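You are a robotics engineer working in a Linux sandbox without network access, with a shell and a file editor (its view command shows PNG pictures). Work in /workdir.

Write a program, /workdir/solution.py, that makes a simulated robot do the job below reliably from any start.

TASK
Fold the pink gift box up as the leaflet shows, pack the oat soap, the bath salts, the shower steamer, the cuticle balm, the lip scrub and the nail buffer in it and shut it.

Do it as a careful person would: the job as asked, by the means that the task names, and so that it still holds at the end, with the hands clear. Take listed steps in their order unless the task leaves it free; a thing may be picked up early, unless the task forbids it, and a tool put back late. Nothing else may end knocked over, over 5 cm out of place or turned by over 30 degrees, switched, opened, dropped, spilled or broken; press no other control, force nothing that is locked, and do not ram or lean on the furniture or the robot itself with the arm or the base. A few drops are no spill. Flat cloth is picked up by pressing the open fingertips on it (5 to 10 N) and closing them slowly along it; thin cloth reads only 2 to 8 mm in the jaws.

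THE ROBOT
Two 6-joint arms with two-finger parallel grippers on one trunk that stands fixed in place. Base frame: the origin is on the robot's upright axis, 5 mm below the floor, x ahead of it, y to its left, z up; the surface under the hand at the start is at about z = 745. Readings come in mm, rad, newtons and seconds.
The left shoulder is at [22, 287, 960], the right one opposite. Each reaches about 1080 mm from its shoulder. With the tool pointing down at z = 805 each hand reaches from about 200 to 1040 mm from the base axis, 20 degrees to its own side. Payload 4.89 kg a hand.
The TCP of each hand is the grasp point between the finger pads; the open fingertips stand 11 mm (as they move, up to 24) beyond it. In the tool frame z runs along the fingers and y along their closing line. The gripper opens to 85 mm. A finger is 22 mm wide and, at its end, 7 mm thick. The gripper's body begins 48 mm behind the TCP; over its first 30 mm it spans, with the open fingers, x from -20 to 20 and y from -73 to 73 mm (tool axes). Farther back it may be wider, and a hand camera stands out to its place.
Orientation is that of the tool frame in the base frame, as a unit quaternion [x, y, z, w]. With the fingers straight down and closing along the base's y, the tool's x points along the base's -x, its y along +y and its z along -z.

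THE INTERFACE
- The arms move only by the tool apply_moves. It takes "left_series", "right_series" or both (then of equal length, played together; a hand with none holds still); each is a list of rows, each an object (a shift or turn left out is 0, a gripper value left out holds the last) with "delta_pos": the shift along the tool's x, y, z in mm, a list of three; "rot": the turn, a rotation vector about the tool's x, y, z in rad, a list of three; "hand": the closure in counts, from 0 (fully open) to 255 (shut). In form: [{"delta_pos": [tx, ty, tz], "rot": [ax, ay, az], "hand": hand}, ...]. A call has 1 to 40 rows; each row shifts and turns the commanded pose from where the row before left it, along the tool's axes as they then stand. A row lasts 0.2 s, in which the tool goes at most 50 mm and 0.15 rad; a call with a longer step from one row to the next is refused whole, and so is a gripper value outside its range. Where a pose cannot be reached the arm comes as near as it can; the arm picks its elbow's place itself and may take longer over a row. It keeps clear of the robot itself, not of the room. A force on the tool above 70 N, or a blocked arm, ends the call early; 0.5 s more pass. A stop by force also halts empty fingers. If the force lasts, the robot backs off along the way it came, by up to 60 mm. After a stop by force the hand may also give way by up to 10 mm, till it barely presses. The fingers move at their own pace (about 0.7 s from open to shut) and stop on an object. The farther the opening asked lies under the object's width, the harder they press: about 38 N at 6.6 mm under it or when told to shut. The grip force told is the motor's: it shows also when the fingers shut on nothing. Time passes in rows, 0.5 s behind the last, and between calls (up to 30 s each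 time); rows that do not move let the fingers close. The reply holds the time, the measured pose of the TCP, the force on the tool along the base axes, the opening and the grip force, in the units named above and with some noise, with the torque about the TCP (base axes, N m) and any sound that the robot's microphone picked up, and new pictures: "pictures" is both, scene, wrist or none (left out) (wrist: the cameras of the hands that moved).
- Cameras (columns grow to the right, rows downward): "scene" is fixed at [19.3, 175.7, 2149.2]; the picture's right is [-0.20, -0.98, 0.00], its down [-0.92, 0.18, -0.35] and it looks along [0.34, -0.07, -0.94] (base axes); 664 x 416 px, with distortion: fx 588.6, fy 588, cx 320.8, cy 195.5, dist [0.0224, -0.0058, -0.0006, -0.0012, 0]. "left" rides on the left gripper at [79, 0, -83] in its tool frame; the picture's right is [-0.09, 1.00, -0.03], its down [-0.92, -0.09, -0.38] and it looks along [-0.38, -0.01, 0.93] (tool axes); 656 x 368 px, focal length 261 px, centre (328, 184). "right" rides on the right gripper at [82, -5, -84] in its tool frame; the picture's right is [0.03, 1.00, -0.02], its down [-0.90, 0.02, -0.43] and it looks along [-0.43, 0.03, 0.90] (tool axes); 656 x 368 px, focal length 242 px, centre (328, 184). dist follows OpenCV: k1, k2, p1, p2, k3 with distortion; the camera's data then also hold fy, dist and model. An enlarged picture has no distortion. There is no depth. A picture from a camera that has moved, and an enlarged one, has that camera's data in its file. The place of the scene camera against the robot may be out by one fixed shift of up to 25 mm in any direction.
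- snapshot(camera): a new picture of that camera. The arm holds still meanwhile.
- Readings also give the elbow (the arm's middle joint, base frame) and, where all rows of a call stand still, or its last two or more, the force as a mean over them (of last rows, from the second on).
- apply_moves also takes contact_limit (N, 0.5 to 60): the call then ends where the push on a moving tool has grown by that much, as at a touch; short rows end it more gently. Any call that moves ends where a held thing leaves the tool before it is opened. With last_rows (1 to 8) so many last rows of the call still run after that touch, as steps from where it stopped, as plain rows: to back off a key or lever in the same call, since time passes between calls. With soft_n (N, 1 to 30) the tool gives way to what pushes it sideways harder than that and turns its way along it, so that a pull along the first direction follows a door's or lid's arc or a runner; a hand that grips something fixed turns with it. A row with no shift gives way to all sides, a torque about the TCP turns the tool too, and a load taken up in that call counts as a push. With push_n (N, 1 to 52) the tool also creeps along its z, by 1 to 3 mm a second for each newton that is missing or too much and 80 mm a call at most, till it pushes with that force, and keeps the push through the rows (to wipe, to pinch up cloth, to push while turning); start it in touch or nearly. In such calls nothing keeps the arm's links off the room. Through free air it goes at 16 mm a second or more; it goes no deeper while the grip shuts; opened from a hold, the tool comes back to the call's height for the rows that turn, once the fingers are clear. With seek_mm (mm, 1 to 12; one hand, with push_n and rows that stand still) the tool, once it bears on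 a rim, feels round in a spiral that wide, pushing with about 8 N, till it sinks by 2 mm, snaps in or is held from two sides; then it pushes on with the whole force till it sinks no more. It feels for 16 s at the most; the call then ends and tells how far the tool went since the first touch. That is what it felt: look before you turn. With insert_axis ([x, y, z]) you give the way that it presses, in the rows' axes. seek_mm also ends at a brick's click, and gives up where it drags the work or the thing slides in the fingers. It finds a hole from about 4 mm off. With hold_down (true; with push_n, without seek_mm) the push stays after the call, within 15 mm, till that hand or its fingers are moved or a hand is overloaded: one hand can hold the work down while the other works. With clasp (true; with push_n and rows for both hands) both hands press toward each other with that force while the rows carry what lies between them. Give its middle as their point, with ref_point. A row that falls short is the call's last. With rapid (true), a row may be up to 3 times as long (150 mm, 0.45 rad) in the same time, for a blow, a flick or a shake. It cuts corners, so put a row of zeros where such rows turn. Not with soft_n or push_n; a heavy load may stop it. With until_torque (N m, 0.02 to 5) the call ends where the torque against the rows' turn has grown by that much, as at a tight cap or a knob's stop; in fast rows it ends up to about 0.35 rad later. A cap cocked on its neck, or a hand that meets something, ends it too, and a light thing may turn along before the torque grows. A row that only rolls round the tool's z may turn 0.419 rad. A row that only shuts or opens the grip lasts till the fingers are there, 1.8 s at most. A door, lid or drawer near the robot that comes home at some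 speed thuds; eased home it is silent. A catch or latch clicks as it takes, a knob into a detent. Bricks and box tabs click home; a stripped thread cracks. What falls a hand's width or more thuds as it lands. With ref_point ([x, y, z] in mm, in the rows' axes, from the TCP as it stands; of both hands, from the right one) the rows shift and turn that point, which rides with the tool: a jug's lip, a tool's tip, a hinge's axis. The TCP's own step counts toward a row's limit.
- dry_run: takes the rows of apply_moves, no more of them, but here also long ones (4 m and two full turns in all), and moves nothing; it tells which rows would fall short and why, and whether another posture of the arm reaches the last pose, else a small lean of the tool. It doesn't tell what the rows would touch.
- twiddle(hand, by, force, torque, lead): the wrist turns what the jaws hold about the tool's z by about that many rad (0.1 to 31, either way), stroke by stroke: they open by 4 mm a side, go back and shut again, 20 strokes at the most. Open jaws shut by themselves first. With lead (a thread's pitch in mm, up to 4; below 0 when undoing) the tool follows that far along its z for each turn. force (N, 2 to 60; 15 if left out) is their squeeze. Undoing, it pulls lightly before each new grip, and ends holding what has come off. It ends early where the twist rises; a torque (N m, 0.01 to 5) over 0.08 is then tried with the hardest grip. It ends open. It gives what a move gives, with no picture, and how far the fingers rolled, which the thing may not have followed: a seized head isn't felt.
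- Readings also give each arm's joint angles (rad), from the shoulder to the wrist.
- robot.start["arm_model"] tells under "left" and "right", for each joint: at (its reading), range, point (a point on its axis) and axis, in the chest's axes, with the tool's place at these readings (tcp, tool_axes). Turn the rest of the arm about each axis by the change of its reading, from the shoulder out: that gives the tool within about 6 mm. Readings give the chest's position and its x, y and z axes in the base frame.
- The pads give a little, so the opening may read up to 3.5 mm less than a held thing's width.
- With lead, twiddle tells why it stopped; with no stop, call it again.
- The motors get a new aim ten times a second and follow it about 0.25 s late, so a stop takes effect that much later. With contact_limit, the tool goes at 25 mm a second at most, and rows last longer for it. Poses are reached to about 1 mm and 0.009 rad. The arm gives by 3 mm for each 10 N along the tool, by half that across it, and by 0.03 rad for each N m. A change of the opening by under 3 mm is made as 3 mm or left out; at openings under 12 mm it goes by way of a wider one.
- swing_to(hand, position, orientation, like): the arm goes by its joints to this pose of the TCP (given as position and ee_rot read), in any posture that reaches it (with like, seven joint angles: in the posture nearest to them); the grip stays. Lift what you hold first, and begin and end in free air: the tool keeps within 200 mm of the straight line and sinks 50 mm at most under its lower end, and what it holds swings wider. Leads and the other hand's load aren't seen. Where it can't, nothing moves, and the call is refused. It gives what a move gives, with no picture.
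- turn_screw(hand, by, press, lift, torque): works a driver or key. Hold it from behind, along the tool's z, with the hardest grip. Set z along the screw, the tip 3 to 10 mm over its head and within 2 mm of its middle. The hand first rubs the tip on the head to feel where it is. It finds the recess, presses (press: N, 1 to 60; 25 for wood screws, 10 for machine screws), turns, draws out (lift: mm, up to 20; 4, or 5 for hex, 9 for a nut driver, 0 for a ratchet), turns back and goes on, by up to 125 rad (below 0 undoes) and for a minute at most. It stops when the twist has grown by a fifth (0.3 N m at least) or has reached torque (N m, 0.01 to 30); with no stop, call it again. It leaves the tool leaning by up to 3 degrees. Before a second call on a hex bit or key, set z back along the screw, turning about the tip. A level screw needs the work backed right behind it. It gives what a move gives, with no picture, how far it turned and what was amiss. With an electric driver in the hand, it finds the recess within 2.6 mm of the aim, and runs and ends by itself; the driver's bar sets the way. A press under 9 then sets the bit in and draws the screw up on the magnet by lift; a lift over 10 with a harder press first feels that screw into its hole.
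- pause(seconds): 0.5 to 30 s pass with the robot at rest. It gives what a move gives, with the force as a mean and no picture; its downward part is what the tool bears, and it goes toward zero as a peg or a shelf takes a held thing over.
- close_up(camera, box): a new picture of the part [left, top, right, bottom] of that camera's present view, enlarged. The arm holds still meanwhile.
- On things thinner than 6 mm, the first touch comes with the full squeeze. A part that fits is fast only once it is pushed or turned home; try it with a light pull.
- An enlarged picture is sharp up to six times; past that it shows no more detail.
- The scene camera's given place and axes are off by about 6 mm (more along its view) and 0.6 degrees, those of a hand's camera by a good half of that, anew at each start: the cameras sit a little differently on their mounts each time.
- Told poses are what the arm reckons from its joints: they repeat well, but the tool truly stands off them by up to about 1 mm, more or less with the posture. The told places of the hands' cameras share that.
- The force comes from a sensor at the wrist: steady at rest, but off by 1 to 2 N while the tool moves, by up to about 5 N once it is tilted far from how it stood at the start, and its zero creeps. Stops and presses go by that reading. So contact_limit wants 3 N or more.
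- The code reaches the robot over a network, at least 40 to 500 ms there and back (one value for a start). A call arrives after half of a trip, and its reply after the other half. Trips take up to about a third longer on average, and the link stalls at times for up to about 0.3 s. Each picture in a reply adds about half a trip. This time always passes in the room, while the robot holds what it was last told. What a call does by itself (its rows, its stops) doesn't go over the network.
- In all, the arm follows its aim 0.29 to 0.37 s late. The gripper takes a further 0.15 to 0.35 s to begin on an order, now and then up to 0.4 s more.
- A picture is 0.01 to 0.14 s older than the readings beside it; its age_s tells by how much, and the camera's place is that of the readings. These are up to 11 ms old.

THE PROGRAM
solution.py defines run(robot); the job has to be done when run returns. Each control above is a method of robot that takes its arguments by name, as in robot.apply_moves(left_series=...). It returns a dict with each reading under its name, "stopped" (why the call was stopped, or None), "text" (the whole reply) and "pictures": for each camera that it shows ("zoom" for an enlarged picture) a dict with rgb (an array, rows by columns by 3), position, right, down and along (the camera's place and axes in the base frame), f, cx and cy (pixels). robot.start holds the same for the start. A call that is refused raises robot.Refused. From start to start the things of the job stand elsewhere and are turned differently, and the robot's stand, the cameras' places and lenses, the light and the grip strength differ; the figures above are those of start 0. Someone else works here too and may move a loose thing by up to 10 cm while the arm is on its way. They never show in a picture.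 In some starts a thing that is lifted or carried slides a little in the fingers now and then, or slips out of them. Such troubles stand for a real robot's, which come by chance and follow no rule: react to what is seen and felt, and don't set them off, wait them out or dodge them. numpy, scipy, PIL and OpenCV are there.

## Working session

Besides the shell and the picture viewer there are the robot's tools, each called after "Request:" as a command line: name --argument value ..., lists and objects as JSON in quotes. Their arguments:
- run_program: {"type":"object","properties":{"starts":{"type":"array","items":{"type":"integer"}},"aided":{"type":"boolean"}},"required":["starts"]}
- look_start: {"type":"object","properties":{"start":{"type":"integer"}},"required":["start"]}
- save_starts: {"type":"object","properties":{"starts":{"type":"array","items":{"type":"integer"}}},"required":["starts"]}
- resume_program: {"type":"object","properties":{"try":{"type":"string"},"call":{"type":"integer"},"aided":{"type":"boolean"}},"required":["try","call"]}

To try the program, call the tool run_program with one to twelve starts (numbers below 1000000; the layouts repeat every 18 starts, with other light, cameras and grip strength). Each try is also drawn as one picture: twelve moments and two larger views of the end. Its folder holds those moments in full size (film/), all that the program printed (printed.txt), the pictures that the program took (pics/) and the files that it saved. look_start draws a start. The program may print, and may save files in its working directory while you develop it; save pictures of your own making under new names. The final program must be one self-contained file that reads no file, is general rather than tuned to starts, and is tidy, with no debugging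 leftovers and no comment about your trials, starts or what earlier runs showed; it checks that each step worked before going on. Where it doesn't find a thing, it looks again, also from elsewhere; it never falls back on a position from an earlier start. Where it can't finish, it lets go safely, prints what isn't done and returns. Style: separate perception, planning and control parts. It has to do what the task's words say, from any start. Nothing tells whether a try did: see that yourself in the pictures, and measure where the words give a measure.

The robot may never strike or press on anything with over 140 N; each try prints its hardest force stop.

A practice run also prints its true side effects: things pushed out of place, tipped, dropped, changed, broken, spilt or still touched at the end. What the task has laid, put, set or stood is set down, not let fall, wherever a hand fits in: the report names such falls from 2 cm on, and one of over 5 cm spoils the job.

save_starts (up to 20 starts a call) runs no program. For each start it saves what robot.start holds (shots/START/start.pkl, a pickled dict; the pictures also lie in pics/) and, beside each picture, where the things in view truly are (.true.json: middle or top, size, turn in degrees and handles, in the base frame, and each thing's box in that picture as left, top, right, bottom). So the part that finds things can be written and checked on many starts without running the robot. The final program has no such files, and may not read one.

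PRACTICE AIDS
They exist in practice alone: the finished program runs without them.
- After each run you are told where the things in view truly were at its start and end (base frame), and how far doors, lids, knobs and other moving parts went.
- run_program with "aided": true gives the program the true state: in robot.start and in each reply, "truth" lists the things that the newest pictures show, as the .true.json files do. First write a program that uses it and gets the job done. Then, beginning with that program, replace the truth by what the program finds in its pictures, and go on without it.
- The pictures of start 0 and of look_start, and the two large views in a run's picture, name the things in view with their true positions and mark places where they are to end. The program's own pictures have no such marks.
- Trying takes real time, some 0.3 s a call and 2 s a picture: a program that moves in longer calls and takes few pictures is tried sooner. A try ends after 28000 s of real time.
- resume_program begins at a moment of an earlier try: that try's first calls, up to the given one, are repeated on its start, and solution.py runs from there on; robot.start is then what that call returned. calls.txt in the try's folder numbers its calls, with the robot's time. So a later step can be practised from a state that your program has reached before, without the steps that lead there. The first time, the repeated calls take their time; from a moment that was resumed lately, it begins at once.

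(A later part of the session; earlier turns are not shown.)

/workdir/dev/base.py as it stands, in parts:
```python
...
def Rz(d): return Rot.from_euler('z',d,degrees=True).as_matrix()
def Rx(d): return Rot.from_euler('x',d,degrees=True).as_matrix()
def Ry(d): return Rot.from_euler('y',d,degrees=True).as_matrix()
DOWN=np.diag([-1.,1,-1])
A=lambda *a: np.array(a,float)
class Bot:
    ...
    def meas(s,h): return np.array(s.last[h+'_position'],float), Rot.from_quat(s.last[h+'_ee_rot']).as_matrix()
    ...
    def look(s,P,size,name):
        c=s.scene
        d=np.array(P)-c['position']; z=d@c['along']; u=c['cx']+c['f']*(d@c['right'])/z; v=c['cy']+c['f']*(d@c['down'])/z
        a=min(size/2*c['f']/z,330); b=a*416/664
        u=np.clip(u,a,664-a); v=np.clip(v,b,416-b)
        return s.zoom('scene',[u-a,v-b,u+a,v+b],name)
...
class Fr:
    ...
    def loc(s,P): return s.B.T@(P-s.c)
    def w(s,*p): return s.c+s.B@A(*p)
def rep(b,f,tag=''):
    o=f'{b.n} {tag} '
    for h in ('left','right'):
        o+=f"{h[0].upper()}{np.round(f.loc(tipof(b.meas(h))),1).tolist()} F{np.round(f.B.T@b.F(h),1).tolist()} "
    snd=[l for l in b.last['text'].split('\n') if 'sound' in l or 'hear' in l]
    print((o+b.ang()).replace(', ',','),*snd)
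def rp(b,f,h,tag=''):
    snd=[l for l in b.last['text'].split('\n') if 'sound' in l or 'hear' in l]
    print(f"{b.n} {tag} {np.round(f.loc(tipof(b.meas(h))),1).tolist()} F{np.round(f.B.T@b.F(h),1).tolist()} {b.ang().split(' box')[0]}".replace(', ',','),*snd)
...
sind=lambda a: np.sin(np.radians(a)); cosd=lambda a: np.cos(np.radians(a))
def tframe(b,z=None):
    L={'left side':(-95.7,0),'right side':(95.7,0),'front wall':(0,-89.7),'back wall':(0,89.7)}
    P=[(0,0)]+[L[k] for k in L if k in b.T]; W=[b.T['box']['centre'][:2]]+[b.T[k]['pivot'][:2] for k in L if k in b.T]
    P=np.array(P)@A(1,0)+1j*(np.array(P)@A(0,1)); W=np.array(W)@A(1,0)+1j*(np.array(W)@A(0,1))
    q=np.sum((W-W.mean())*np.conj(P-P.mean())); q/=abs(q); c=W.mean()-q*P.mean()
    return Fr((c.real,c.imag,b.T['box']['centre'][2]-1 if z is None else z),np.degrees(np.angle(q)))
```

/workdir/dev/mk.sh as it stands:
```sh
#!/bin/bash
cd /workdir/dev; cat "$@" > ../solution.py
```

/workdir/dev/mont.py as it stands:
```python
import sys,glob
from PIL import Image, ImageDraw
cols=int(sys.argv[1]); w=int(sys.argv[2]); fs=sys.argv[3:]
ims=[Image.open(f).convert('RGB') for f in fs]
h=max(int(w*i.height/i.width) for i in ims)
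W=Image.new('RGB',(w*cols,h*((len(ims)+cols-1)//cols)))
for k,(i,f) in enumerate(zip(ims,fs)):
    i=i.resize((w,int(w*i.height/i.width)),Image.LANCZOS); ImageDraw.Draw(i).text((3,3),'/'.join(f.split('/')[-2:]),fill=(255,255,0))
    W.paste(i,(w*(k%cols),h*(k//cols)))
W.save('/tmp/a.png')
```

Request:
run_program --starts '[9,3,5,16,8,6]' --aided true

```text
start 9: the program ran to its end; ended at 114 s after 80 calls; force stops 0; side effects: gift box is still touched; picture: runs/018_start9/film.png
truly, at the start (base frame, mm): pink gift box middle [640.0, 192.0, 736.0], turned 6.0 degrees; oat soap middle [556.0, -88.0, 752.0], turned 32.0 degrees; pink gift box inside top [639.0, 193.0, 737.0], turned 6.0 degrees; bath salts middle [559.0, -170.0, 754.0], turned 64.0 degrees; shower steamer middle [621.0, -116.0, 753.0], turned -39.0 degrees; cuticle balm middle [635.0, -201.0, 751.0], turned 93.0 degrees; lip scrub middle [730.0, -97.0, 753.0], turned -72.0 degrees; nail buffer middle [740.0, -189.0, 752.0], turned 29.0 degrees; gift board middle [639.0, -139.0, 738.0], turned -98.0 degrees; pink gift box left side middle [518.0, 179.0, 736.0], turned to 0.0 degrees (shut 90.0, open 0.0); pink gift box left back ear middle [507.0, 294.0, 736.0], turned to 0.0 degrees (shut 90.0, open 0.0); pink gift box back wall middle [628.0, 307.0, 736.0], turned to -0.0 degrees (shut 90.0, open 0.0); pink gift box left front ear middle [530.0, 64.0, 736.0], turned to -0.0 degrees (shut 90.0, open 0.0); pink gift box front wall middle [651.0, 77.0, 736.0], turned to -0.0 degrees (shut 90.0, open 0.0); pink gift box left lid wing middle [503.0, 411.0, 736.0], turned to 0.0 degrees (shut 90.0, open 0.0); pink gift box wall top middle [654.0, 48.0, 736.0], turned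 to -0.0 degrees (shut 90.0, open 0.0)
truly, at the end (base frame, mm): pink gift box middle [642.0, 192.0, 736.0], turned 5.0 degrees; oat soap middle [556.0, -88.0, 752.0], turned 32.0 degrees; pink gift box inside top [642.0, 193.0, 737.0], turned 5.0 degrees; bath salts middle [559.0, -170.0, 754.0], turned 64.0 degrees; shower steamer middle [621.0, -116.0, 753.0], turned -39.0 degrees; cuticle balm middle [635.0, -201.0, 751.0], turned 93.0 degrees; lip scrub middle [730.0, -97.0, 753.0], turned -72.0 degrees; nail buffer middle [740.0, -189.0, 752.0], turned 29.0 degrees; pink gift box back wall middle [631.0, 307.0, 736.0], turned to 0.0 degrees (shut 90.0, open 0.0); pink gift box inner wall middle [658.0, 21.0, 741.0], turned to 3.7 degrees (shut 90.0, open 0.0); pink gift box wall top middle [655.0, 48.0, 737.0], turned to 5.9 degrees (shut 90.0, open 0.0); pink gift box right back ear middle [752.0, 317.0, 744.0], turned to 0.0 degrees (shut 90.0, open 0.0); pink gift box left back ear middle [511.0, 295.0, 744.0], turned to 0.0 degrees (shut 90.0, open 0.0); pink gift box front wall middle [653.0, 77.0, 736.0], turned to 0.0 degrees (shut 90.0, open 0.0); pink gift box right side middle [763.0, 203.0, 744.0], turned to 17.1 degrees (shut 90.0, open 0.0); pink gift box left side middle [522.0, 181.0, 744.0], turned to 17.2 degrees (shut 90.0, open 0.0)
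truly, parts that move: pink gift box left side turns from 90 (shut) to 0 (open) degrees: 0 at the start, 0 to 43.8 on the way, 17.2 at the end; pink gift box left back ear turns from 90 (shut) to 0 (open) degrees: 0 at the start, 0 to 0 on the way, 0 at the end; pink gift box back wall turns from 90 (shut) to 0 (open) degrees: -0 at the start, -0 to -0 on the way, 0 at the end; pink gift box left front ear turns from 90 (shut) to 0 (open) degrees: -0 at the start, -0 to -0 on the way, 0 at the end; pink gift box front wall turns from 90 (shut) to 0 (open) degrees: -0 at the start, -0 to 3 on the way, 0 at the end; pink gift box left lid wing turns from 90 (shut) to 0 (open) degrees: 0 at the start, 0 to 0 on the way, 0 at the end; pink gift box wall top turns from 90 (shut) to 0 (open) degrees: -0 at the start, -0 to 23.5 on the way, 5.9 at the end; pink gift box inner wall turns from 90 (shut) to 0 (open) degrees: -0 at the start, -0 to 18.7 on the way, 3.7 at the end
{'tilt': 5, 'F': 6, 'press': 0}
12 left side FAIL  d2,4@0.0>0 p2:8,4@-0.0>0 6,-1@2.3>2 6,-2@7.8>8 1,-1@17.2>0
21 left side FAIL  d-1,1@0.2>0 p2:7,1@0.3>0 6,-0@2.4>2 6,-2@7.1>8 1,-0@17.0>0
30 left side FAIL  d1,2@0.1>0 p2:7,4@-0.0>0 4,-1@1.7>2 6,-1@6.8>8 0,0@16.3>0
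41 left side OK  d1,1@0.1>0 p3:7,2@0.1>0 6,-1@2.7>3 5,-1@8.2>9 5,-2@16.0>18 8,1@25.7>30 8,4@35.8>44
53 right side OK  d0,2@0.1>0 p2:10,-1@0.5>0 8,-1@2.9>3 5,-1@7.8>9 6,-1@16.5>19 8,0@26.5>31 5,2@36.1>44
65 lid flap OK  d3,4@0.0>0 p2:8,1@0.1>0 8,-0@2.4>0 8,-0@7.1>1 11,-0@14.7>4 6,0@22.3>28 5,2@31.1>44
79 inner wall OK  d1,2@0.3>-0 p1:6,3@0.4>-0 6,0@2.1>0 6,0@7.9>2 6,0@16.1>5 7,2@25.9>13 7,3@36.4>19
ls=17 wt=6 iw=4 rs=17 lf=17 box=[642.0, 192.0, 736.0],5.0,0

start 3: the program ran to its end; ended at 133 s after 91 calls; force stops 0; side effects: gift box is still touched; picture: runs/018_start3/film.png
truly, at the start (base frame, mm): pink gift box middle [603.0, 241.0, 743.0], turned 18.0 degrees; oat soap middle [463.0, -218.0, 759.0], turned 126.0 degrees; pink gift box inside top [602.0, 242.0, 744.0], turned 18.0 degrees; bath salts middle [535.0, -243.0, 761.0], turned 15.0 degrees; shower steamer middle [510.0, -69.0, 759.0], turned -5.0 degrees; cuticle balm middle [500.0, -130.0, 757.0], turned -11.0 degrees; lip scrub middle [578.0, -150.0, 760.0], turned 147.0 degrees; nail buffer middle [575.0, -78.0, 758.0], turned 133.0 degrees; pink gift box left side middle [487.0, 203.0, 743.0], turned to 0.0 degrees (shut 90.0, open 0.0); pink gift box front wall middle [638.0, 130.0, 743.0], turned to -0.0 degrees (shut 90.0, open 0.0); pink gift box left front ear middle [523.0, 92.0, 743.0], turned to -0.0 degrees (shut 90.0, open 0.0); pink gift box wall top middle [647.0, 104.0, 743.0], turned to -0.0 degrees (shut 90.0, open 0.0); pink gift box inner wall middle [656.0, 77.0, 743.0], turned to -0.0 degrees (shut 90.0, open 0.0); pink gift box back wall middle [567.0, 351.0, 743.0], turned to -0.0 degrees (shut 90.0, open 0.0); pink gift box left back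 ear middle [452.0, 313.0, 743.0], turned to 0.0 degrees (shut 90.0, open 0.0); pink gift box right side middle [719.0, 278.0, 743.0], turned to 0.0 degrees (shut 90.0, open 0.0)
truly, at the end (base frame, mm): pink gift box middle [606.0, 241.0, 743.0], turned 17.0 degrees; oat soap middle [463.0, -218.0, 759.0], turned 126.0 degrees; pink gift box inside top [606.0, 243.0, 744.0], turned 17.0 degrees; bath salts middle [535.0, -243.0, 761.0], turned 15.0 degrees; shower steamer middle [510.0, -69.0, 759.0], turned -5.0 degrees; cuticle balm middle [500.0, -130.0, 757.0], turned -11.0 degrees; lip scrub middle [578.0, -150.0, 760.0], turned 147.0 degrees; nail buffer middle [575.0, -78.0, 758.0], turned 133.0 degrees; pink gift box back wall middle [572.0, 352.0, 743.0], turned to 0.0 degrees (shut 90.0, open 0.0); pink gift box inner wall middle [656.0, 77.0, 748.0], turned to 5.0 degrees (shut 90.0, open 0.0); pink gift box wall top middle [648.0, 104.0, 743.0], turned to 5.1 degrees (shut 90.0, open 0.0); pink gift box left back ear middle [457.0, 316.0, 751.0], turned to 0.0 degrees (shut 90.0, open 0.0); pink gift box right back ear middle [688.0, 387.0, 751.0], turned to 0.0 degrees (shut 90.0, open 0.0); pink gift box front wall middle [640.0, 131.0, 743.0], turned to 0.0 degrees (shut 90.0, open 0.0); pink gift box left side middle [491.0, 206.0, 751.0], turned to 18.0 degrees (shut 90.0, open 0.0); pink gift box right side middle [722.0, 277.0, 751.0], turned to 17.2 degrees (shut 90.0, open 0.0)
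truly, parts that move: pink gift box left side turns from 90 (shut) to 0 (open) degrees: 0 at the start, 0 to 44.9 on the way, 18 at the end; pink gift box front wall turns from 90 (shut) to 0 (open) degrees: -0 at the start, -0 to 2.6 on the way, 0 at the end; pink gift box left front ear turns from 90 (shut) to 0 (open) degrees: -0 at the start, -0 to -0 on the way, 0 at the end; pink gift box wall top turns from 90 (shut) to 0 (open) degrees: -0 at the start, -0 to 21.1 on the way, 5.1 at the end; pink gift box inner wall turns from 90 (shut) to 0 (open) degrees: -0 at the start, -0 to 20.9 on the way, 5 at the end; pink gift box back wall turns from 90 (shut) to 0 (open) degrees: -0 at the start, -0 to -0 on the way, 0 at the end; pink gift box left back ear turns from 90 (shut) to 0 (open) degrees: 0 at the start, 0 to 0 on the way, 0 at the end; pink gift box right side turns from 90 (shut) to 0 (open) degrees: 0 at the start, 0 to 43.9 on the way, 17.2 at the end
{'tilt': 5, 'F': 6, 'press': 4}
14 left side FAIL  d3,4@-0.3>0 p3:7,3@-0.2>0 P10,14@-0.2>-0 7,-1@2.0>2 5,-2@7.0>8 0,-2@15.8>0
26 left side FAIL  d0,3@0.1>0 p3:6,2@-0.1>0 P9,13@-0.2>-0 5,-1@1.7>2 5,-2@6.7>7 7,-3@14.1>16 0,-1@25.0>0
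39 left side FAIL  d2,4@-0.1>0 p4:8,3@-0.0>0 P11,14@-0.0>-0 7,-1@1.4>2 5,-3@6.9>8 6,-2@14.7>17 -0,-1@25.2>2
52 left side OK  d2,2@-0.2>2 p4:7,1@-0.2>2 P10,12@-0.2>2 6,-2@2.5>4 6,-2@7.2>10 6,-2@15.7>20 6,-0@26.0>32 9,3@35.0>45
64 right side OK  d0,4@-0.2>0 p1:7,1@0.1>0 P5,9@0.1>-0 8,-1@2.8>3 5,-2@7.5>8 7,-1@16.1>18 7,1@26.0>30 5,2@36.0>44
75 lid flap OK  d4,7@-0.3>0 p0:7,3@0.0>-0 P6,12@-0.1>-0 7,-0@1.5>0 10,-0@5.9>1 9,-0@14.1>1 7,-0@23.2>26 6,1@30.9>44
90 inner wall OK  d1,2@0.2>-0 p1:8,4@-0.0>-0 P8,10@-0.1>-0 7,-0@2.2>0 6,-0@7.3>2 7,-0@15.2>6 7,1@25.4>13 6,2@35.6>21
ls=18 wt=5 iw=5 rs=17 lf=17 box=[606.0, 241.0, 743.0],17.0,0

start 5: the program ran to its end; ended at 96 s after 62 calls; force stops 0; side effects: gift box is still touched; picture: runs/018_start5/film.png
truly, at the start (base frame, mm): pink gift box middle [597.0, 249.0, 742.0], turned 3.0 degrees; oat soap middle [717.0, -75.0, 758.0], turned -1.0 degrees; pink gift box inside top [597.0, 250.0, 743.0], turned 3.0 degrees; bath salts middle [652.0, -28.0, 759.0], turned -152.0 degrees; shower steamer middle [645.0, -249.0, 759.0], turned -85.0 degrees; cuticle balm middle [617.0, -124.0, 757.0], turned -166.0 degrees; lip scrub middle [680.0, -160.0, 757.0], turned -152.0 degrees; nail buffer middle [598.0, -203.0, 758.0], turned -73.0 degrees; pink gift box front wall middle [604.0, 134.0, 742.0], turned to -0.0 degrees (shut 90.0, open 0.0); pink gift box left front ear middle [482.0, 125.0, 742.0], turned to -0.0 degrees (shut 90.0, open 0.0); pink gift box wall top middle [606.0, 105.0, 742.0], turned to -0.0 degrees (shut 90.0, open 0.0); pink gift box inner wall middle [607.0, 77.0, 742.0], turned to -0.0 degrees (shut 90.0, open 0.0); pink gift box left side middle [475.0, 242.0,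 742.0], turned to -0.0 degrees (shut 90.0, open 0.0); pink gift box right front ear middle [725.0, 140.0, 742.0], turned to -0.0 degrees (shut 90.0, open 0.0); pink gift box right side middle [719.0, 257.0, 742.0], turned to 0.0 degrees (shut 90.0, open 0.0); pink gift box back wall middle [590.0, 365.0, 742.0], turned to -0.0 degrees (shut 90.0, open 0.0)
truly, at the end (base frame, mm): pink gift box middle [599.0, 248.0, 742.0], turned 3.0 degrees; oat soap middle [717.0, -75.0, 758.0], turned -1.0 degrees; pink gift box inside top [599.0, 250.0, 743.0], turned 3.0 degrees; bath salts middle [652.0, -28.0, 759.0], turned -152.0 degrees; shower steamer middle [645.0, -249.0, 759.0], turned -85.0 degrees; cuticle balm middle [617.0, -124.0, 757.0], turned -166.0 degrees; lip scrub middle [680.0, -160.0, 757.0], turned -152.0 degrees; nail buffer middle [598.0, -203.0, 758.0], turned -73.0 degrees; pink gift box back wall middle [593.0, 364.0, 742.0], turned to 0.0 degrees (shut 90.0, open 0.0); pink gift box inner wall middle [608.0, 77.0, 746.0], turned to 2.0 degrees (shut 90.0, open 0.0); pink gift box wall top middle [606.0, 104.0, 743.0], turned to 6.1 degrees (shut 90.0, open 0.0); pink gift box right back ear middle [714.0, 369.0, 751.0], turned to 0.0 degrees (shut 90.0, open 0.0); pink gift box left back ear middle [473.0, 357.0, 749.0], turned to -0.0 degrees (shut 90.0, open 0.0); pink gift box front wall middle [605.0, 133.0, 742.0], turned to 0.1 degrees (shut 90.0, open 0.0); pink gift box right side middle [720.0, 254.0, 751.0], turned to 20.0 degrees (shut 90.0, open 0.0); pink gift box left side middle [478.0, 242.0, 749.0], turned to 15.8 degrees (shut 90.0, open 0.0)
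truly, parts that move: pink gift box front wall turns from 90 (shut) to 0 (open) degrees: -0 at the start, -0 to 3.9 on the way, 0.1 at the end; pink gift box left front ear turns from 90 (shut) to 0 (open) degrees: -0 at the start, -0 to -0 on the way, -0 at the end; pink gift box wall top turns from 90 (shut) to 0 (open) degrees: -0 at the start, -0 to 24 on the way, 6.1 at the end; pink gift box inner wall turns from 90 (shut) to 0 (open) degrees: -0 at the start, -0 to 16.8 on the way, 2 at the end; pink gift box left side turns from 90 (shut) to 0 (open) degrees: -0 at the start, -0 to 40.9 on the way, 15.8 at the end; pink gift box right front ear turns from 90 (shut) to 0 (open) degrees: -0 at the start, -0 to -0 on the way, 0 at the end; pink gift box right side turns from 90 (shut) to 0 (open) degrees: 0 at the start, 0 to 48.2 on the way, 20 at the end; pink gift box back wall turns from 90 (shut) to 0 (open) degrees: -0 at the start, -0 to -0 on the way, 0 at the end
{'tilt': 2, 'F': 4.5, 'press': 0}
17 left side OK  d0,0@-5.9>0 p1:3,0@-6.6>0 4,-0@-3.6>3 3,-2@2.0>8 3,-2@10.3>17 7,0@19.4>28 7,2@29.1>41
28 right side FAIL  d0,3@-0.2>0 p2:7,1@-0.0>0 7,-1@2.2>2 5,-1@7.6>8 6,-1@15.6>18 0,-0@25.0>7
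37 right side OK  d1,2@0.1>7 p1:6,2@-0.3>7 6,0@2.6>10 3,-0@7.6>16 3,-1@16.0>25 3,-1@24.5>36 3,-1@33.0>48
47 lid flap OK  d1,6@-0.3>0 p0:5,3@0.1>-0 5,-0@1.7>-0 5,-0@5.8>-0 9,-0@14.2>0 12,0@23.0>4 4,0@31.1>38
61 inner wall OK  d1,2@0.3>-0 p1:7,3@0.4>-0 5,-0@2.4>-0 6,-1@7.7>2 6,0@16.7>5 8,1@26.8>12 6,1@36.7>17
wt=6 iw=2 ls=16 rs=20 lf=13 box=[599.0, 248.0, 742.0],3.0,0

start 16: the program ran to its end; ended at 115 s after 80 calls; force stops 0; side effects: gift box is still touched; picture: runs/018_start16/film.png
truly, at the start (base frame, mm): pink gift box middle [502.0, 180.0, 748.0], turned 8.0 degrees; oat soap middle [427.0, -70.0, 764.0], turned 178.0 degrees; pink gift box inside top [501.0, 181.0, 749.0], turned 8.0 degrees; bath salts middle [422.0, -151.0, 765.0], turned -98.0 degrees; shower steamer middle [503.0, -94.0, 765.0], turned -151.0 degrees; cuticle balm middle [505.0, -161.0, 763.0], turned 67.0 degrees; lip scrub middle [595.0, -70.0, 765.0], turned 154.0 degrees; nail buffer middle [581.0, -181.0, 764.0], turned 97.0 degrees; pink gift box front wall middle [519.0, 65.0, 748.0], turned to -0.0 degrees (shut 90.0, open 0.0); pink gift box right side middle [622.0, 198.0, 748.0], turned to 0.0 degrees (shut 90.0, open 0.0); pink gift box wall top middle [523.0, 37.0, 748.0], turned to -0.0 degrees (shut 90.0, open 0.0); pink gift box right front ear middle [639.0, 82.0, 748.0], turned to -0.0 degrees (shut 90.0, open 0.0); pink gift box inner wall middle [527.0, 10.0, 748.0], turned to -0.0 degrees (shut 90.0, open 0.0); pink gift box back wall middle [485.0, 294.0, 748.0], turned to -0.0 degrees (shut 90.0, open 0.0); pink gift box left side middle [381.0, 162.0, 748.0], turned to -0.0 degrees (shut 90.0, open 0.0); coral towel middle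 [694.0, -369.0, 769.0], its own corners [[664.0, -253.0, 753.0], [616.0, -357.0, 754.0], [585.0, -474.0, 755.0], [694.0, -275.0, 790.0]], 29% lying open
truly, at the end (base frame, mm): pink gift box middle [503.0, 181.0, 748.0], turned 8.0 degrees; oat soap middle [427.0, -70.0, 764.0], turned 178.0 degrees; pink gift box inside top [503.0, 182.0, 749.0], turned 8.0 degrees; bath salts middle [422.0, -151.0, 765.0], turned -98.0 degrees; shower steamer middle [503.0, -94.0, 765.0], turned -151.0 degrees; cuticle balm middle [505.0, -161.0, 763.0], turned 67.0 degrees; lip scrub middle [595.0, -70.0, 765.0], turned 154.0 degrees; nail buffer middle [581.0, -181.0, 764.0], turned 97.0 degrees; pink gift box back wall middle [486.0, 295.0, 748.0], turned to 0.0 degrees (shut 90.0, open 0.0); pink gift box inner wall middle [528.0, 11.0, 753.0], turned to 7.7 degrees (shut 90.0, open 0.0); pink gift box wall top middle [524.0, 38.0, 748.0], turned to 1.5 degrees (shut 90.0, open 0.0); pink gift box left back ear middle [367.0, 277.0, 756.0], turned to -0.0 degrees (shut 90.0, open 0.0); pink gift box right back ear middle [607.0, 312.0, 748.0], turned to 0.0 degrees (shut 90.0, open 0.0); pink gift box front wall middle [520.0, 66.0, 748.0], turned to 0.1 degrees (shut 90.0, open 0.0); gift board middle [501.0, -125.0, 750.0], turned -94.0 degrees; pink gift box left side middle [383.0, 163.0, 756.0], turned to 17.1 degrees (shut 90.0, open 0.0)
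truly, parts that move: pink gift box front wall turns from 90 (shut) to 0 (open) degrees: -0 at the start, -0 to 0.7 on the way, 0.1 at the end; pink gift box right side turns from 90 (shut) to 0 (open) degrees: 0 at the start, 0 to 9.1 on the way, 0 at the end; pink gift box wall top turns from 90 (shut) to 0 (open) degrees: -0 at the start, -0 to 16 on the way, 1.5 at the end; pink gift box right front ear turns from 90 (shut) to 0 (open) degrees: -0 at the start, -0 to -0 on the way, 0 at the end; pink gift box inner wall turns from 90 (shut) to 0 (open) degrees: -0 at the start, -0 to 26.4 on the way, 7.7 at the end; pink gift box back wall turns from 90 (shut) to 0 (open) degrees: -0 at the start, -0 to -0 on the way, 0 at the end; pink gift box left side turns from 90 (shut) to 0 (open) degrees: -0 at the start, -0 to 43.2 on the way, 17.1 at the end; pink gift box left front ear turns from 90 (shut) to 0 (open) degrees: -0 at the start, -0 to -0 on the way, 0 at the end
{'tilt': 8, 'F': 8, 'press': 0}
18 left side OK  d0,0@-5.6>0 p2:9,2@-6.1>-0 7,-1@-3.5>3 9,-1@0.8>8 10,-0@9.3>17 9,2@20.1>30 9,4@29.4>43
28 right side FAIL  d2,3@-0.2>0 p2:8,-1@0.1>0 9,-2@2.3>3 8,-1@7.5>8 -0,-1@16.0>0
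36 right side FAIL  d0,3@-0.2>0 p2:8,-1@0.1>0 7,-1@2.9>3 9,-2@8.1>9 -0,-1@16.2>0
44 right side FAIL  d0,2@-0.2>0 p2:8,-1@0.0>0 7,-1@2.6>3 8,-1@7.5>9 0,-1@15.7>0
52 right side FAIL  d-1,2@-0.1>0 p2:8,-0@0.2>0 9,-1@3.6>4 8,-1@7.7>9 -0,-1@15.9>0
64 lid flap OK  d-0,2@-0.2>0 p2:11,1@0.0>0 7,-0@2.1>3 11,-1@5.5>7 10,-0@13.3>12 7,1@21.6>29 7,3@29.9>42
79 inner wall OK  d-0,1@-0.2>-0 p1:9,3@-0.1>-0 7,-1@1.9>1 9,0@7.0>4 8,1@16.5>8 8,2@25.9>15 8,4@35.5>26
wt=2 iw=8 ls=17 lf=17 box=[503.0, 181.0, 748.0],8.0,0

start 8: the program ran to its end; ended at 217 s after 166 calls; force stops 2, the hardest at 70 N; side effects: gift box is still touched; picture: runs/018_start8/film.png
truly, at the start (base frame, mm): pink gift box middle [467.0, 229.0, 738.0], turned -4.0 degrees; oat soap middle [439.0, -43.0, 754.0], turned -131.0 degrees; pink gift box inside top [468.0, 230.0, 739.0], turned -4.0 degrees; bath salts middle [516.0, -63.0, 755.0], turned -105.0 degrees; shower steamer middle [474.0, -147.0, 755.0], turned -10.0 degrees; cuticle balm middle [387.0, -109.0, 753.0], turned -128.0 degrees; lip scrub middle [426.0, -222.0, 754.0], turned -68.0 degrees; nail buffer middle [346.0, -217.0, 755.0], turned -158.0 degrees; pink gift box right side middle [589.0, 220.0, 738.0], turned to 0.0 degrees (shut 90.0, open 0.0); pink gift box right front ear middle [580.0, 104.0, 738.0], turned to -0.0 degrees (shut 90.0, open 0.0); pink gift box front wall middle [459.0, 114.0, 738.0], turned to -0.0 degrees (shut 90.0, open 0.0); coral towel middle [646.0, -333.0, 758.0], its own corners [[616.0, -217.0, 743.0], [568.0, -321.0, 743.0], [538.0, -438.0, 744.0], [646.0, -239.0, 779.0]], 29% lying open; pink gift box wall top middle [456.0, 85.0, 738.0], turned to -0.0 degrees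 (shut 90.0, open 0.0); pink gift box inner wall middle [454.0, 58.0, 738.0], turned to -0.0 degrees (shut 90.0, open 0.0); gift box leaflet middle [786.0, 237.0, 869.0], turned -102.0 degrees; pink gift box right back ear middle [598.0, 335.0, 738.0], turned to 0.0 degrees (shut 90.0, open 0.0)
truly, at the end (base frame, mm): pink gift box middle [464.0, 221.0, 738.0], turned -5.0 degrees; oat soap middle [439.0, -42.0, 754.0], turned -131.0 degrees; pink gift box inside top [464.0, 222.0, 739.0], turned -5.0 degrees; bath salts middle [516.0, -61.0, 755.0], turned -105.0 degrees; shower steamer middle [474.0, -146.0, 755.0], turned -10.0 degrees; cuticle balm middle [388.0, -107.0, 753.0], turned -129.0 degrees; lip scrub middle [426.0, -221.0, 754.0], turned -68.0 degrees; nail buffer middle [346.0, -215.0, 755.0], turned -158.0 degrees; pink gift box back wall middle [474.0, 336.0, 738.0], turned to 0.0 degrees (shut 90.0, open 0.0); pink gift box inner wall middle [448.0, 49.0, 738.0], turned to 0.0 degrees (shut 90.0, open 0.0); pink gift box wall top middle [451.0, 77.0, 738.0], turned to -0.0 degrees (shut 90.0, open 0.0); pink gift box right back ear middle [595.0, 324.0, 738.0], turned to 0.0 degrees (shut 90.0, open 0.0); pink gift box left back ear middle [353.0, 346.0, 738.0], turned to 0.0 degrees (shut 90.0, open 0.0); pink gift box front wall middle [453.0, 105.0, 738.0], turned to -0.0 degrees (shut 90.0, open 0.0); pink gift box lid middle [484.0, 447.0, 738.0], turned to -0.0 degrees (shut 90.0, open 0.0); pink gift box right side middle [585.0, 210.0, 738.0], turned to 0.0 degrees (shut 90.0, open 0.0)
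truly, parts that move: pink gift box right side turns from 90 (shut) to 0 (open) degrees: 0 at the start, 0 to 0 on the way, 0 at the end; pink gift box right front ear turns from 90 (shut) to 0 (open) degrees: -0 at the start, -0 to -0 on the way, 0 at the end; pink gift box front wall turns from 90 (shut) to 0 (open) degrees: -0 at the start, -0 to -0 on the way, -0 at the end; pink gift box wall top turns from 90 (shut) to 0 (open) degrees: -0 at the start, -0 to -0 on the way, -0 at the end; pink gift box inner wall turns from 90 (shut) to 0 (open) degrees: -0 at the start, -0 to -0 on the way, 0 at the end; pink gift box right back ear turns from 90 (shut) to 0 (open) degrees: 0 at the start, 0 to 0 on the way, 0 at the end; pink gift box left front ear turns from 90 (shut) to 0 (open) degrees: -0 at the start, -0 to -0 on the way, 0 at the end; pink gift box left side turns from 90 (shut) to 0 (open) degrees: 0 at the start, 0 to 8.2 on the way, 0 at the end
{'tilt': 5, 'F': 6, 'press': 0}
11 left side FAIL  d-1,2@-0.6>0 p1:7,3@-0.5>0 5,-1@2.2>3 5,-1@7.2>8 0,-1@16.5>0
STOP 15 stopped in row 3 (left hand): the force on the tool passed its limit at 70 N (the readings are from after the stop); the commanded pose is now the measured one
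STOP 17 stopped in row 1 (left hand): the force on the tool passed its limit at 70 N (the readings are from after the stop); the commanded pose is now the measured one
21 left side FAIL  d-1,2@-0.4>0 p5:-0,-0@4.6>0 -0,-0@7.4>0
34 left side FAIL  d-1,1@0.1>0 p5:0,-0@-0.3>-0 0,-0@2.7>0
43 left side FAIL  d0,2@-0.3>0 p5:0,-0@-0.6>0 0,-1@2.7>0
55 right side FAIL  d-0,3@-0.7>-0 p5:1,2@-0.6>-0 -0,0@2.5>0
65 right side FAIL  d-0,2@-0.8>0 p5:1,2@-0.3>0 -1,0@2.6>0
74 right side FAIL  d-1,3@-0.7>0 p5:-0,0@-0.6>0 -1,-1@2.7>0
84 right side FAIL  d-0,2@-0.6>0 p5:1,2@-0.6>0 -1,0@2.6>0
95 lid flap FAIL  d0,1@-0.5>0 p5:-0,0@-0.4>-0 1,-1@1.6>-0
104 lid flap FAIL  d0,2@-0.5>-0 p5:0,0@-0.5>-0 0,-0@2.5>-0
114 lid flap FAIL  d-1,2@-0.5>-0 p5:-0,-0@-0.5>-0 0,-1@1.4>-0
124 lid flap FAIL  d-1,4@-0.4>-0 p5:-0,0@-0.5>-0 -0,-1@2.4>-0
138 inner wall FAIL  d6,15@4.7>-0 p5:-3,-5@2.5>-0 -2,-5@5.2>-0
147 inner wall FAIL  d-1,2@5.0>-0 p5:-3,-4@2.1>0 -3,-5@5.7>0
156 inner wall FAIL  d1,3@5.2>0 p5:-2,-4@2.3>0 -3,-5@5.9>0
165 inner wall FAIL  d2,3@5.1>0 p5:-3,-4@3.0>0 -3,-5@5.6>0
 box=[464.0, 221.0, 738.0],-5.0,0

start 6: the program ran to its end; ended at 136 s after 94 calls; force stops 0; side effects: gift box is still touched; picture: runs/018_start6/film.png
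truly, at the start (base frame, mm): pink gift box middle [471.0, 97.0, 738.0], turned 1.0 degrees; oat soap middle [409.0, -171.0, 753.0], turned 84.0 degrees; pink gift box inside top [471.0, 98.0, 739.0], turned 1.0 degrees; bath salts middle [410.0, -234.0, 755.0], turned -143.0 degrees; shower steamer middle [474.0, -192.0, 755.0], turned -153.0 degrees; cuticle balm middle [477.0, -263.0, 752.0], turned 123.0 degrees; lip scrub middle [562.0, -190.0, 755.0], turned -54.0 degrees; nail buffer middle [561.0, -247.0, 754.0], turned 106.0 degrees; coral towel middle [645.0, -448.0, 758.0], its own corners [[607.0, -334.0, 743.0], [566.0, -441.0, 743.0], [543.0, -560.0, 744.0], [638.0, -354.0, 779.0]], 29% lying open; pink gift box right side middle [593.0, 99.0, 738.0], turned to 0.0 degrees (shut 90.0, open 0.0); pink gift box right front ear middle [594.0, -18.0, 738.0], turned to -0.0 degrees (shut 90.0, open 0.0); pink gift box front wall middle [472.0, -19.0, 738.0], turned to -0.0 degrees (shut 90.0, open 0.0); pink gift box wall top middle [473.0, -47.0, 738.0], turned to -0.0 degrees (shut 90.0, open 0.0); pink gift box right back ear middle [591.0, 214.0, 738.0], turned to 0.0 degrees (shut 90.0, open 0.0); gift box leaflet middle [800.0, -25.0, 870.0], turned -98.0 degrees; pink gift box inner wall middle [473.0, -75.0, 738.0], turned to -0.0 degrees (shut 90.0, open 0.0)
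truly, at the end (base frame, mm): pink gift box middle [474.0, 97.0, 738.0], turned 0.0 degrees; oat soap middle [409.0, -171.0, 753.0], turned 84.0 degrees; pink gift box inside top [474.0, 98.0, 739.0], turned 0.0 degrees; bath salts middle [410.0, -234.0, 755.0], turned -143.0 degrees; shower steamer middle [474.0, -192.0, 755.0], turned -153.0 degrees; cuticle balm middle [477.0, -263.0, 752.0], turned 123.0 degrees; lip scrub middle [562.0, -190.0, 755.0], turned -54.0 degrees; nail buffer middle [561.0, -247.0, 754.0], turned 106.0 degrees; pink gift box back wall middle [474.0, 212.0, 738.0], turned to 0.0 degrees (shut 90.0, open 0.0); pink gift box inner wall middle [473.0, -75.0, 742.0], turned to 8.7 degrees (shut 90.0, open 0.0); pink gift box wall top middle [473.0, -48.0, 738.0], turned to 1.4 degrees (shut 90.0, open 0.0); pink gift box left back ear middle [353.0, 212.0, 745.0], turned to 0.0 degrees (shut 90.0, open 0.0); pink gift box right back ear middle [594.0, 211.0, 746.0], turned to 0.0 degrees (shut 90.0, open 0.0); gift board middle [490.0, -209.0, 740.0], turned -93.0 degrees; pink gift box front wall middle [473.0, -19.0, 738.0], turned to -0.0 degrees (shut 90.0, open 0.0); pink gift box left side middle [352.0, 97.0, 745.0], turned to 16.3 degrees (shut 90.0, open 0.0)
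truly, parts that move: pink gift box right side turns from 90 (shut) to 0 (open) degrees: 0 at the start, 0 to 44.1 on the way, 17.3 at the end; pink gift box right front ear turns from 90 (shut) to 0 (open) degrees: -0 at the start, -0 to -0 on the way, 0 at the end; pink gift box front wall turns from 90 (shut) to 0 (open) degrees: -0 at the start, -0 to 2.2 on the way, -0 at the end; pink gift box wall top turns from 90 (shut) to 0 (open) degrees: -0 at the start, -0 to 15.9 on the way, 1.4 at the end; pink gift box right back ear turns from 90 (shut) to 0 (open) degrees: 0 at the start, 0 to 0 on the way, 0 at the end; pink gift box inner wall turns from 90 (shut) to 0 (open) degrees: -0 at the start, -0 to 28.2 on the way, 8.7 at the end; pink gift box left front ear turns from 90 (shut) to 0 (open) degrees: -0 at the start, -0 to -0 on the way, 0 at the end; pink gift box left side turns from 90 (shut) to 0 (open) degrees: 0 at the start, 0 to 42.4 on the way, 16.3 at the end
{'tilt': 5, 'F': 6, 'press': 4}
14 left side FAIL  d1,3@-0.3>0 p3:6,1@-0.2>0 P9,14@-0.3>-0 4,-1@2.5>3 6,-1@6.8>8 -0,0@16.6>0
25 left side FAIL  d2,6@-0.3>0 p3:6,1@-0.3>0 P9,13@-0.4>-0 6,-0@2.3>2 0,-0@8.8>1
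38 left side OK  d-1,1@-0.2>1 p3:7,2@-0.2>1 P8,14@-0.3>1 4,-0@2.1>3 5,-1@7.0>9 5,-1@14.9>18 9,2@24.6>29 7,3@34.6>42
48 right side FAIL  d0,4@-0.2>0 p0:7,-0@-0.2>0 P6,8@-0.2>-0 8,-0@2.7>3 8,-1@7.7>9 0,-0@16.1>0
57 right side OK  d0,3@-0.3>0 p0:7,0@-0.1>0 P7,9@-0.2>0 9,-0@2.6>3 5,-1@7.6>9 5,-1@16.1>18 7,1@26.5>31 6,2@36.2>44
67 lid flap FAIL  d-1,2@-0.2>0 p0:6,2@-0.2>-0 P7,14@-0.2>-0 7,-0@2.0>1 6,0@5.9>1 9,0@13.8>4 0,-0@22.3>8
76 lid flap OK  d-1,3@-0.1>8 p0:7,1@0.2>8 P7,11@-0.2>8 5,0@2.8>12 5,0@6.6>17 5,0@13.7>25 4,0@21.9>35 3,0@29.2>48
93 inner wall OK  d1,2@-0.0>-0 p3:6,1@-0.2>-0 P11,11@0.1>-0 7,-0@2.8>1 7,-0@7.6>3 7,0@16.9>7 8,2@26.7>15 8,4@36.4>28
rs=17 wt=1 iw=9 ls=16 lf=20 lid=1 box=[474.0, 97.0, 738.0],0.0,0
```

```bash
cd /workdir && sed -n 10,22p runs/018_start8/calls.txt | cut -c1-260; ls runs/018_start8/film; python3 dev/mont.py 3 440 runs/018_start8/film/0[0-2]*.png
```

```text
10 20.7 s apply_moves
11 21.9 s apply_moves
12 23.2 s apply_moves
13 24.4 s apply_moves
14 25.6 s apply_moves
15 27.0 s apply_moves
16 28.4 s apply_moves
17 29.1 s apply_moves
18 30.7 s apply_moves
19 32.6 s apply_moves
20 33.7 s apply_moves
21 34.9 s apply_moves
22 36.2 s apply_moves
00_0s.png
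01_16s.png
02_33s.png
03_49s.png
04_66s.png
05_83s.png
06_94s.png
07_112s.png
08_133s.png
09_157s.png
10_187s.png
11_217s.png
```

View /tmp/a.png

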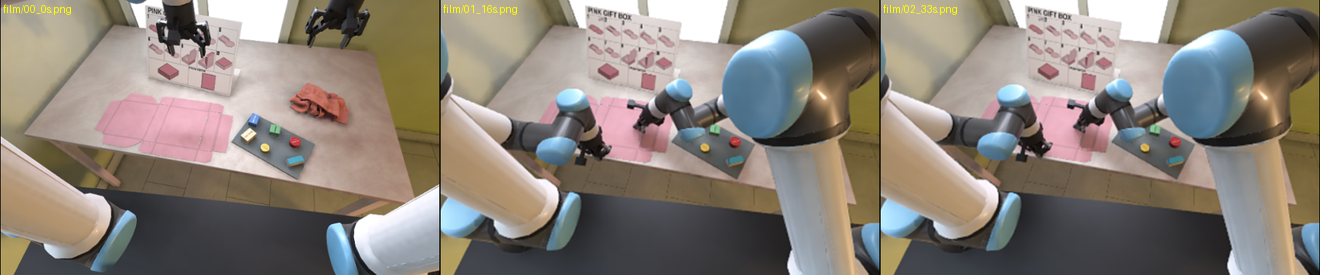

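```bash
cd /workdir
cat > dev/prim.py <<'EOF'
def hold(b,f,h,xy,R,zc):
    b.go(**{h:[f((*xy,90),R),f((*xy,zc+4),R)]})
    b.go(**{h:[f((*xy,zc-1),R),f((*xy,zc-5),R),f((*xy,zc-9),R),f((*xy,zc-13),R)]},v=2.6)
RH=Rx(35)@Rz(-90); LH=Rx(-30)
G=lambda g:int(round(255*(1-g/85)))
tipz=lambda g:24-13*(g/85)**2.5
def lift(b,h,hinge,yaw,r,flip,key,steps=(4,14,28),tries=4,Ft=6):
    f=tframe(b); Q=Rz(yaw); off=A(11 if flip else -11,0,24)
    P=lambda x,z,t=5: f(A(*hinge,0)+Q@A(x,0,z),Q@Ry(t)@Rz(180*flip),off)
    go=lambda path,**k: b.go(**{h:path},**k)
    def M():
        p,R=b.meas(h); return (Q.T@(f.loc(p+R@off)-A(*hinge,0)))[[0,2]]
    go([P(-r-6,70),P(-r-6,4)],wait=2); F0=b.F(h)
    def F():
        v=Q.T@f.B.T@(b.F(h)-F0); return A(-v[0],v[2])
    o=''
    def log(t):
        nonlocal o
        o+=f" {t}{F()[0]:.0f},{F()[1]:.0f}@{M()[1]:.1f}>{b.T[key]['now']:.0f}"
    z=-1.5; ok=False
    for k in range(tries):
        x=-r-4
        go([P(x,z)],v=2.5)
        for i in range(4):
            if F()[1]>1: break
            z-=1; go([P(x,z)])
        z+=(F()[1]-1.5)/3.3; x=-r+1.5
        for i in range(6):
            go([P(x,z)],v=3); fx,fz=F(); 
            e=Ft-(fx-0.6*max(fz,0))
            if e<1.5 and fz<4: break
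            x+=np.clip(e/3,-1,2); z+=(fz-1.5)/3.3*(0.8 if fz>1.5 else .3)
        log(f'p{i}:')
        H=M()+A(r,0); c=A(x,z)-H; a0=0
        for a in steps:
            pts=[]
            fx,fz=F(); fr=fx*cosd(a0)+fz*sind(a0); corr=np.clip((Ft-fr)/4,-1.5,1.5) if a0 else 0
            n=max(2,int((a-a0)/4))
            for u in np.linspace(0,1,n+1)[1:]:
                d=(a-a0)*u; q=A(c[0]*cosd(d)+c[1]*sind(d),-c[0]*sind(d)+c[1]*cosd(d)); q*=1-corr*u/np.linalg.norm(q); pts.append(P(*(H+q),5+.75*(a0+d)))
            c=q; a0=a; go(pts); log('')
            fx,fz=F(); ok=fx*cosd(a)+fz*sind(a)>1.5
            if not ok: break
        print(b.n,key,'OK' if ok else 'FAIL',o,H)
        o=''
        go([P(H[0]-r-10,M()[1]),P(H[0]-r-10,4),P(H[0]-r-5,3,2)])
        if ok: break
    rr=r-3
    go([P(H[0]-r-2,H[1]+.7,2),P(H[0]-rr,H[1]+1,2),P(H[0]-rr,H[1]+2,2)]+[P(H[0]-rr*cosd(a),rr*sind(a)-4-a*.12,0) for a in (15,25,35,45,55)]); log('')
    print(o)
    return P,go,f,H
def over(b,h,hinge,yaw,r,flip,key,amax,wait=3):
    P,go,f,H=lift(b,h,hinge,yaw,r,flip,key); d=r-11
    go([P(-d*cosd(a)-.8*sind(a),.8+d*sind(a)-.8*cosd(a),0) for a in np.linspace(75,amax,6)],wait=wait); rp(b,f,h,'over')
    go([P(d*.5,d),P(-10,r+12)]); rp(b,f,h,'off')
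def ear(b,h,sx,sy,R,amax,z=22,wait=2):
    f=tframe(b); H=A(sx*99,sy*87,z); Rt=R@DOWN
    def P(a,d=40):
        e=A(-sx*sind(a),sy*cosd(a),0); n=A(sx*cosd(a),sy*sind(a),0); t=np.abs(Rt.T@n)
        return f(H+d*e+n*(.8+max(11*t[0]+7*t[1],7*t[0]+14*t[1])),R)
    up=lambda p:(p[0]+A(0,0,50),p[1])
    b.go(**{h:[up(P(-22)),P(-22)]})
    b.go(**{h:[P(a) for a in np.linspace(0,amax,8)]},wait=wait); rp(b,f,h,'ear')
    b.go(**{h:[P(a) for a in (amax-30,90,60,45)]+[up(P(45))]}); rp(b,f,h,'off')
EOF
cat > dev/e2.py <<'EOF'
def run(robot):
    b=Bot(robot); b.scene=robot.start['pictures']['scene']
    f=tframe(b)
    b.go(right=f((0,-150,160),RH),left=f((0,120,260),Rz(0)),gr=255,pictures='both')
    o=(0,0,11)
    b.go(left=f((0,60,8),Rz(0),o)); b.go(left=f((0,60,-2),Rz(0),o),v=2.5); rep(b,f,'press')
    b.go(left=f((0,130,-2),Rz(0),o),v=12); rep(b,f,'slid')
    b.go(left=f((0,130,80),Rz(0),o)); f=tframe(b)
    b.go(left=f((-150,45,90),Rz(0)),gl=255)
    hold(b,f,'right',(0,-50),RH,8)
    over(b,'left',(-95.7,45),0,52.3,0,'left side',150,wait=15)
    over(b,'left',(95.7,45),180,52.3,1,'right side',150,wait=30)
    b.go(right=f((0,-70,90),RH))
    hold(b,f,'left',(0,60),LH,4)
    R=Rx(10)@Rz(-90)
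    ear(b,'right',-1,-1,R,160,wait=5); ear(b,'right',1,-1,R,160,wait=5)
    b.look(f.w(0,0,30),450,'a')
    P,go,f,H=lift(b,'right',(0,-144),90,52.3,1,'inner wall',steps=(4,14,26,38))
    go([P(-28,24,-25),P(-25,20,-50)]); rp(b,f,'right','tilt')
    go([P(0,19,-50)],v=10); rp(b,f,'right','in')
    go([P(22,19,-50)],v=10); rp(b,f,'right','in')
    b.look(f.w(0,-50,30),350,'b')
    go([P(54.3-38*cosd(a)-.8,38*sind(a),-50) for a in (45,60,75,90)],wait=5); rp(b,f,'right','up')
    b.look(f.w(0,-50,30),350,'c')
EOF
dev/mk.sh base.py prim.py e2.py
```

```text
(no output)
```

Request:
run_program --starts '[9]' --aided true

```text
start 9: the program ran to its end; ended at 154 s after 92 calls; force stops 0; side effects: gift box is still touched; gift box front is still touched; picture: runs/019_start9/film.png
truly, at the start (base frame, mm): pink gift box middle [640.0, 192.0, 736.0], turned 6.0 degrees; oat soap middle [556.0, -88.0, 752.0], turned 32.0 degrees; pink gift box inside top [639.0, 193.0, 737.0], turned 6.0 degrees; bath salts middle [559.0, -170.0, 754.0], turned 64.0 degrees; shower steamer middle [621.0, -116.0, 753.0], turned -39.0 degrees; cuticle balm middle [635.0, -201.0, 751.0], turned 93.0 degrees; lip scrub middle [730.0, -97.0, 753.0], turned -72.0 degrees; nail buffer middle [740.0, -189.0, 752.0], turned 29.0 degrees; gift board middle [639.0, -139.0, 738.0], turned -98.0 degrees; pink gift box left side middle [518.0, 179.0, 736.0], turned to 0.0 degrees (shut 90.0, open 0.0); pink gift box left back ear middle [507.0, 294.0, 736.0], turned to 0.0 degrees (shut 90.0, open 0.0); pink gift box back wall middle [628.0, 307.0, 736.0], turned to -0.0 degrees (shut 90.0, open 0.0); pink gift box left front ear middle [530.0, 64.0, 736.0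], turned to -0.0 degrees (shut 90.0, open 0.0); pink gift box front wall middle [651.0, 77.0, 736.0], turned to -0.0 degrees (shut 90.0, open 0.0); pink gift box left lid wing middle [503.0, 411.0, 736.0], turned to 0.0 degrees (shut 90.0, open 0.0); pink gift box wall top middle [654.0, 48.0, 736.0], turned to -0.0 degrees (shut 90.0, open 0.0)
truly, at the end (base frame, mm): pink gift box middle [641.0, 216.0, 736.0], turned 5.0 degrees; oat soap middle [556.0, -88.0, 752.0], turned 32.0 degrees; pink gift box inside top [641.0, 217.0, 737.0], turned 5.0 degrees; bath salts middle [559.0, -170.0, 754.0], turned 64.0 degrees; shower steamer middle [621.0, -116.0, 753.0], turned -39.0 degrees; cuticle balm middle [635.0, -201.0, 751.0], turned 93.0 degrees; lip scrub middle [730.0, -97.0, 753.0], turned -72.0 degrees; nail buffer middle [740.0, -189.0, 752.0], turned 29.0 degrees; pink gift box wall top middle [649.0, 125.0, 791.0], turned to 5.8 degrees (shut 90.0, open 0.0); pink gift box front wall middle [649.0, 126.0, 763.0], turned to 87.8 degrees (shut 90.0, open 0.0); pink gift box inner wall middle [648.0, 134.0, 817.0], turned to 16.5 degrees (shut 90.0, open 0.0); pink gift box back wall middle [631.0, 331.0, 736.0], turned to 0.0 degrees (shut 90.0, open 0.0); pink gift box left front ear middle [530.0, 89.0, 737.0], turned to 0.0 degrees (shut 90.0, open 0.0); pink gift box left back ear middle [509.0, 320.0, 737.0], turned to 0.0 degrees (shut 90.0, open 0.0); pink gift box right front ear middle [772.0, 111.0, 737.0], turned to 0.0 degrees (shut 90.0, open 0.0); pink gift box right back ear middle [752.0, 341.0, 737.0], turned to 0.0 degrees (shut 90.0, open 0.0)
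truly, parts that move: pink gift box left side turns from 90 (shut) to 0 (open) degrees: 0 at the start, 0 to 12.1 on the way, 0.8 at the end; pink gift box left back ear turns from 90 (shut) to 0 (open) degrees: 0 at the start, 0 to 0 on the way, 0 at the end; pink gift box back wall turns from 90 (shut) to 0 (open) degrees: -0 at the start, -0 to -0 on the way, 0 at the end; pink gift box left front ear turns from 90 (shut) to 0 (open) degrees: -0 at the start, -0 to -0 on the way, 0 at the end; pink gift box front wall turns from 90 (shut) to 0 (open) degrees: -0 at the start, -0 to 87.8 on the way, 87.8 at the end; pink gift box left lid wing turns from 90 (shut) to 0 (open) degrees: 0 at the start, 0 to 0 on the way, 0 at the end; pink gift box wall top turns from 90 (shut) to 0 (open) degrees: -0 at the start, -0.5 to 19.1 on the way, 5.8 at the end; pink gift box inner wall turns from 90 (shut) to 0 (open) degrees: -0 at the start, -0.5 to 38.9 on the way, 16.5 at the end
3 press L[0.0,60.2,-11.4] F[-2.7,0.8,10.5] R[-0.5,-149.8,160.5] F[0.9,0.4,0.7]  box=[640.0,192.0,736.0],6.0,0
4 slid L[0.5,128.8,-11.5] F[0.4,-2.3,5.6] R[-0.5,-149.8,160.5] F[0.9,0.4,1.1]  box=[638.0,216.0,736.0],6.0,0
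15 left side FAIL  p2:5,1@0.1>0 4,-0@3.0>3 -0,-0@12.2>1 [0.3 0.1]
22 left side FAIL  p1:8,4@0.1>0 3,-0@2.2>3 -1,-1@11.4>1 [1.1 0.1]
30 left side FAIL  p2:6,2@-0.0>1 5,-1@2.9>4 4,-2@10.9>12 0,-1@22.7>0 [ 1.2 -0. ]
38 left side FAIL  p3:6,1@-0.1>0 5,-0@3.0>3 -0,-0@12.0>0 [ 2.7 -0.1]
 -0,1@30.3>1
41 over [-72.8,45.2,22.1] F[0.2,-0.0,0.5] ls=1
42 off [-118.2,45.3,65.8] F[-0.4,-0.1,-0.3] ls=1
48 right side FAIL  p1:8,0@0.1>0 7,0@2.9>3 0,1@11.6>0 [0.7 0.1]
56 right side OK  p2:8,1@0.3>0 8,0@3.0>3 7,0@11.9>13 1,2@23.4>0 [1.5 0.3]
 0,0@29.3>1
59 over [70.5,44.9,21.6] F[-0.9,0.3,1.4] ls=1 rs=1
60 off [116.4,45.0,65.0] F[0.1,-0.1,0.1] ls=1 rs=1
65 ear [-70.5,-54.7,23.6] F[0.1,0.2,0.9] ls=1 rs=1
66 off [-81.7,-126.3,72.6] F[-0.0,1.0,1.2] ls=1 rs=1
68 ear [69.7,-54.7,23.2] F[0.3,-0.0,0.6] ls=1 rs=1
69 off [81.3,-126.3,72.9] F[-0.1,0.8,0.8] ls=1 rs=1
77 inner wall FAIL  p0:7,4@0.4>-0 6,-0@2.6>1 7,0@11.3>4 8,0@21.4>11 1,-2@31.3>-0 [-0.6  0.4]
84 inner wall OK  p0:6,2@0.4>-0 5,-0@2.2>0 8,0@11.0>5 8,1@22.0>12 7,0@31.8>18 [-0.4  0.4]
 5,4@32.3>39
87 tilt [-0.4,-176.1,13.0] F[0.9,0.5,0.7] ls=1 fw=5 wt=9 iw=22 rs=1
88 in [-0.0,-151.7,10.7] F[1.1,-3.6,0.6] ls=1 fw=17 wt=8 iw=18 rs=1
89 in [-0.2,-129.3,11.3] F[0.2,-1.7,0.5] ls=1 fw=33 wt=7 iw=16 rs=1
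91 up [-0.1,-98.0,30.4] F[1.9,-0.5,1.0] ls=1 fw=88 wt=6 iw=16 rs=1
```

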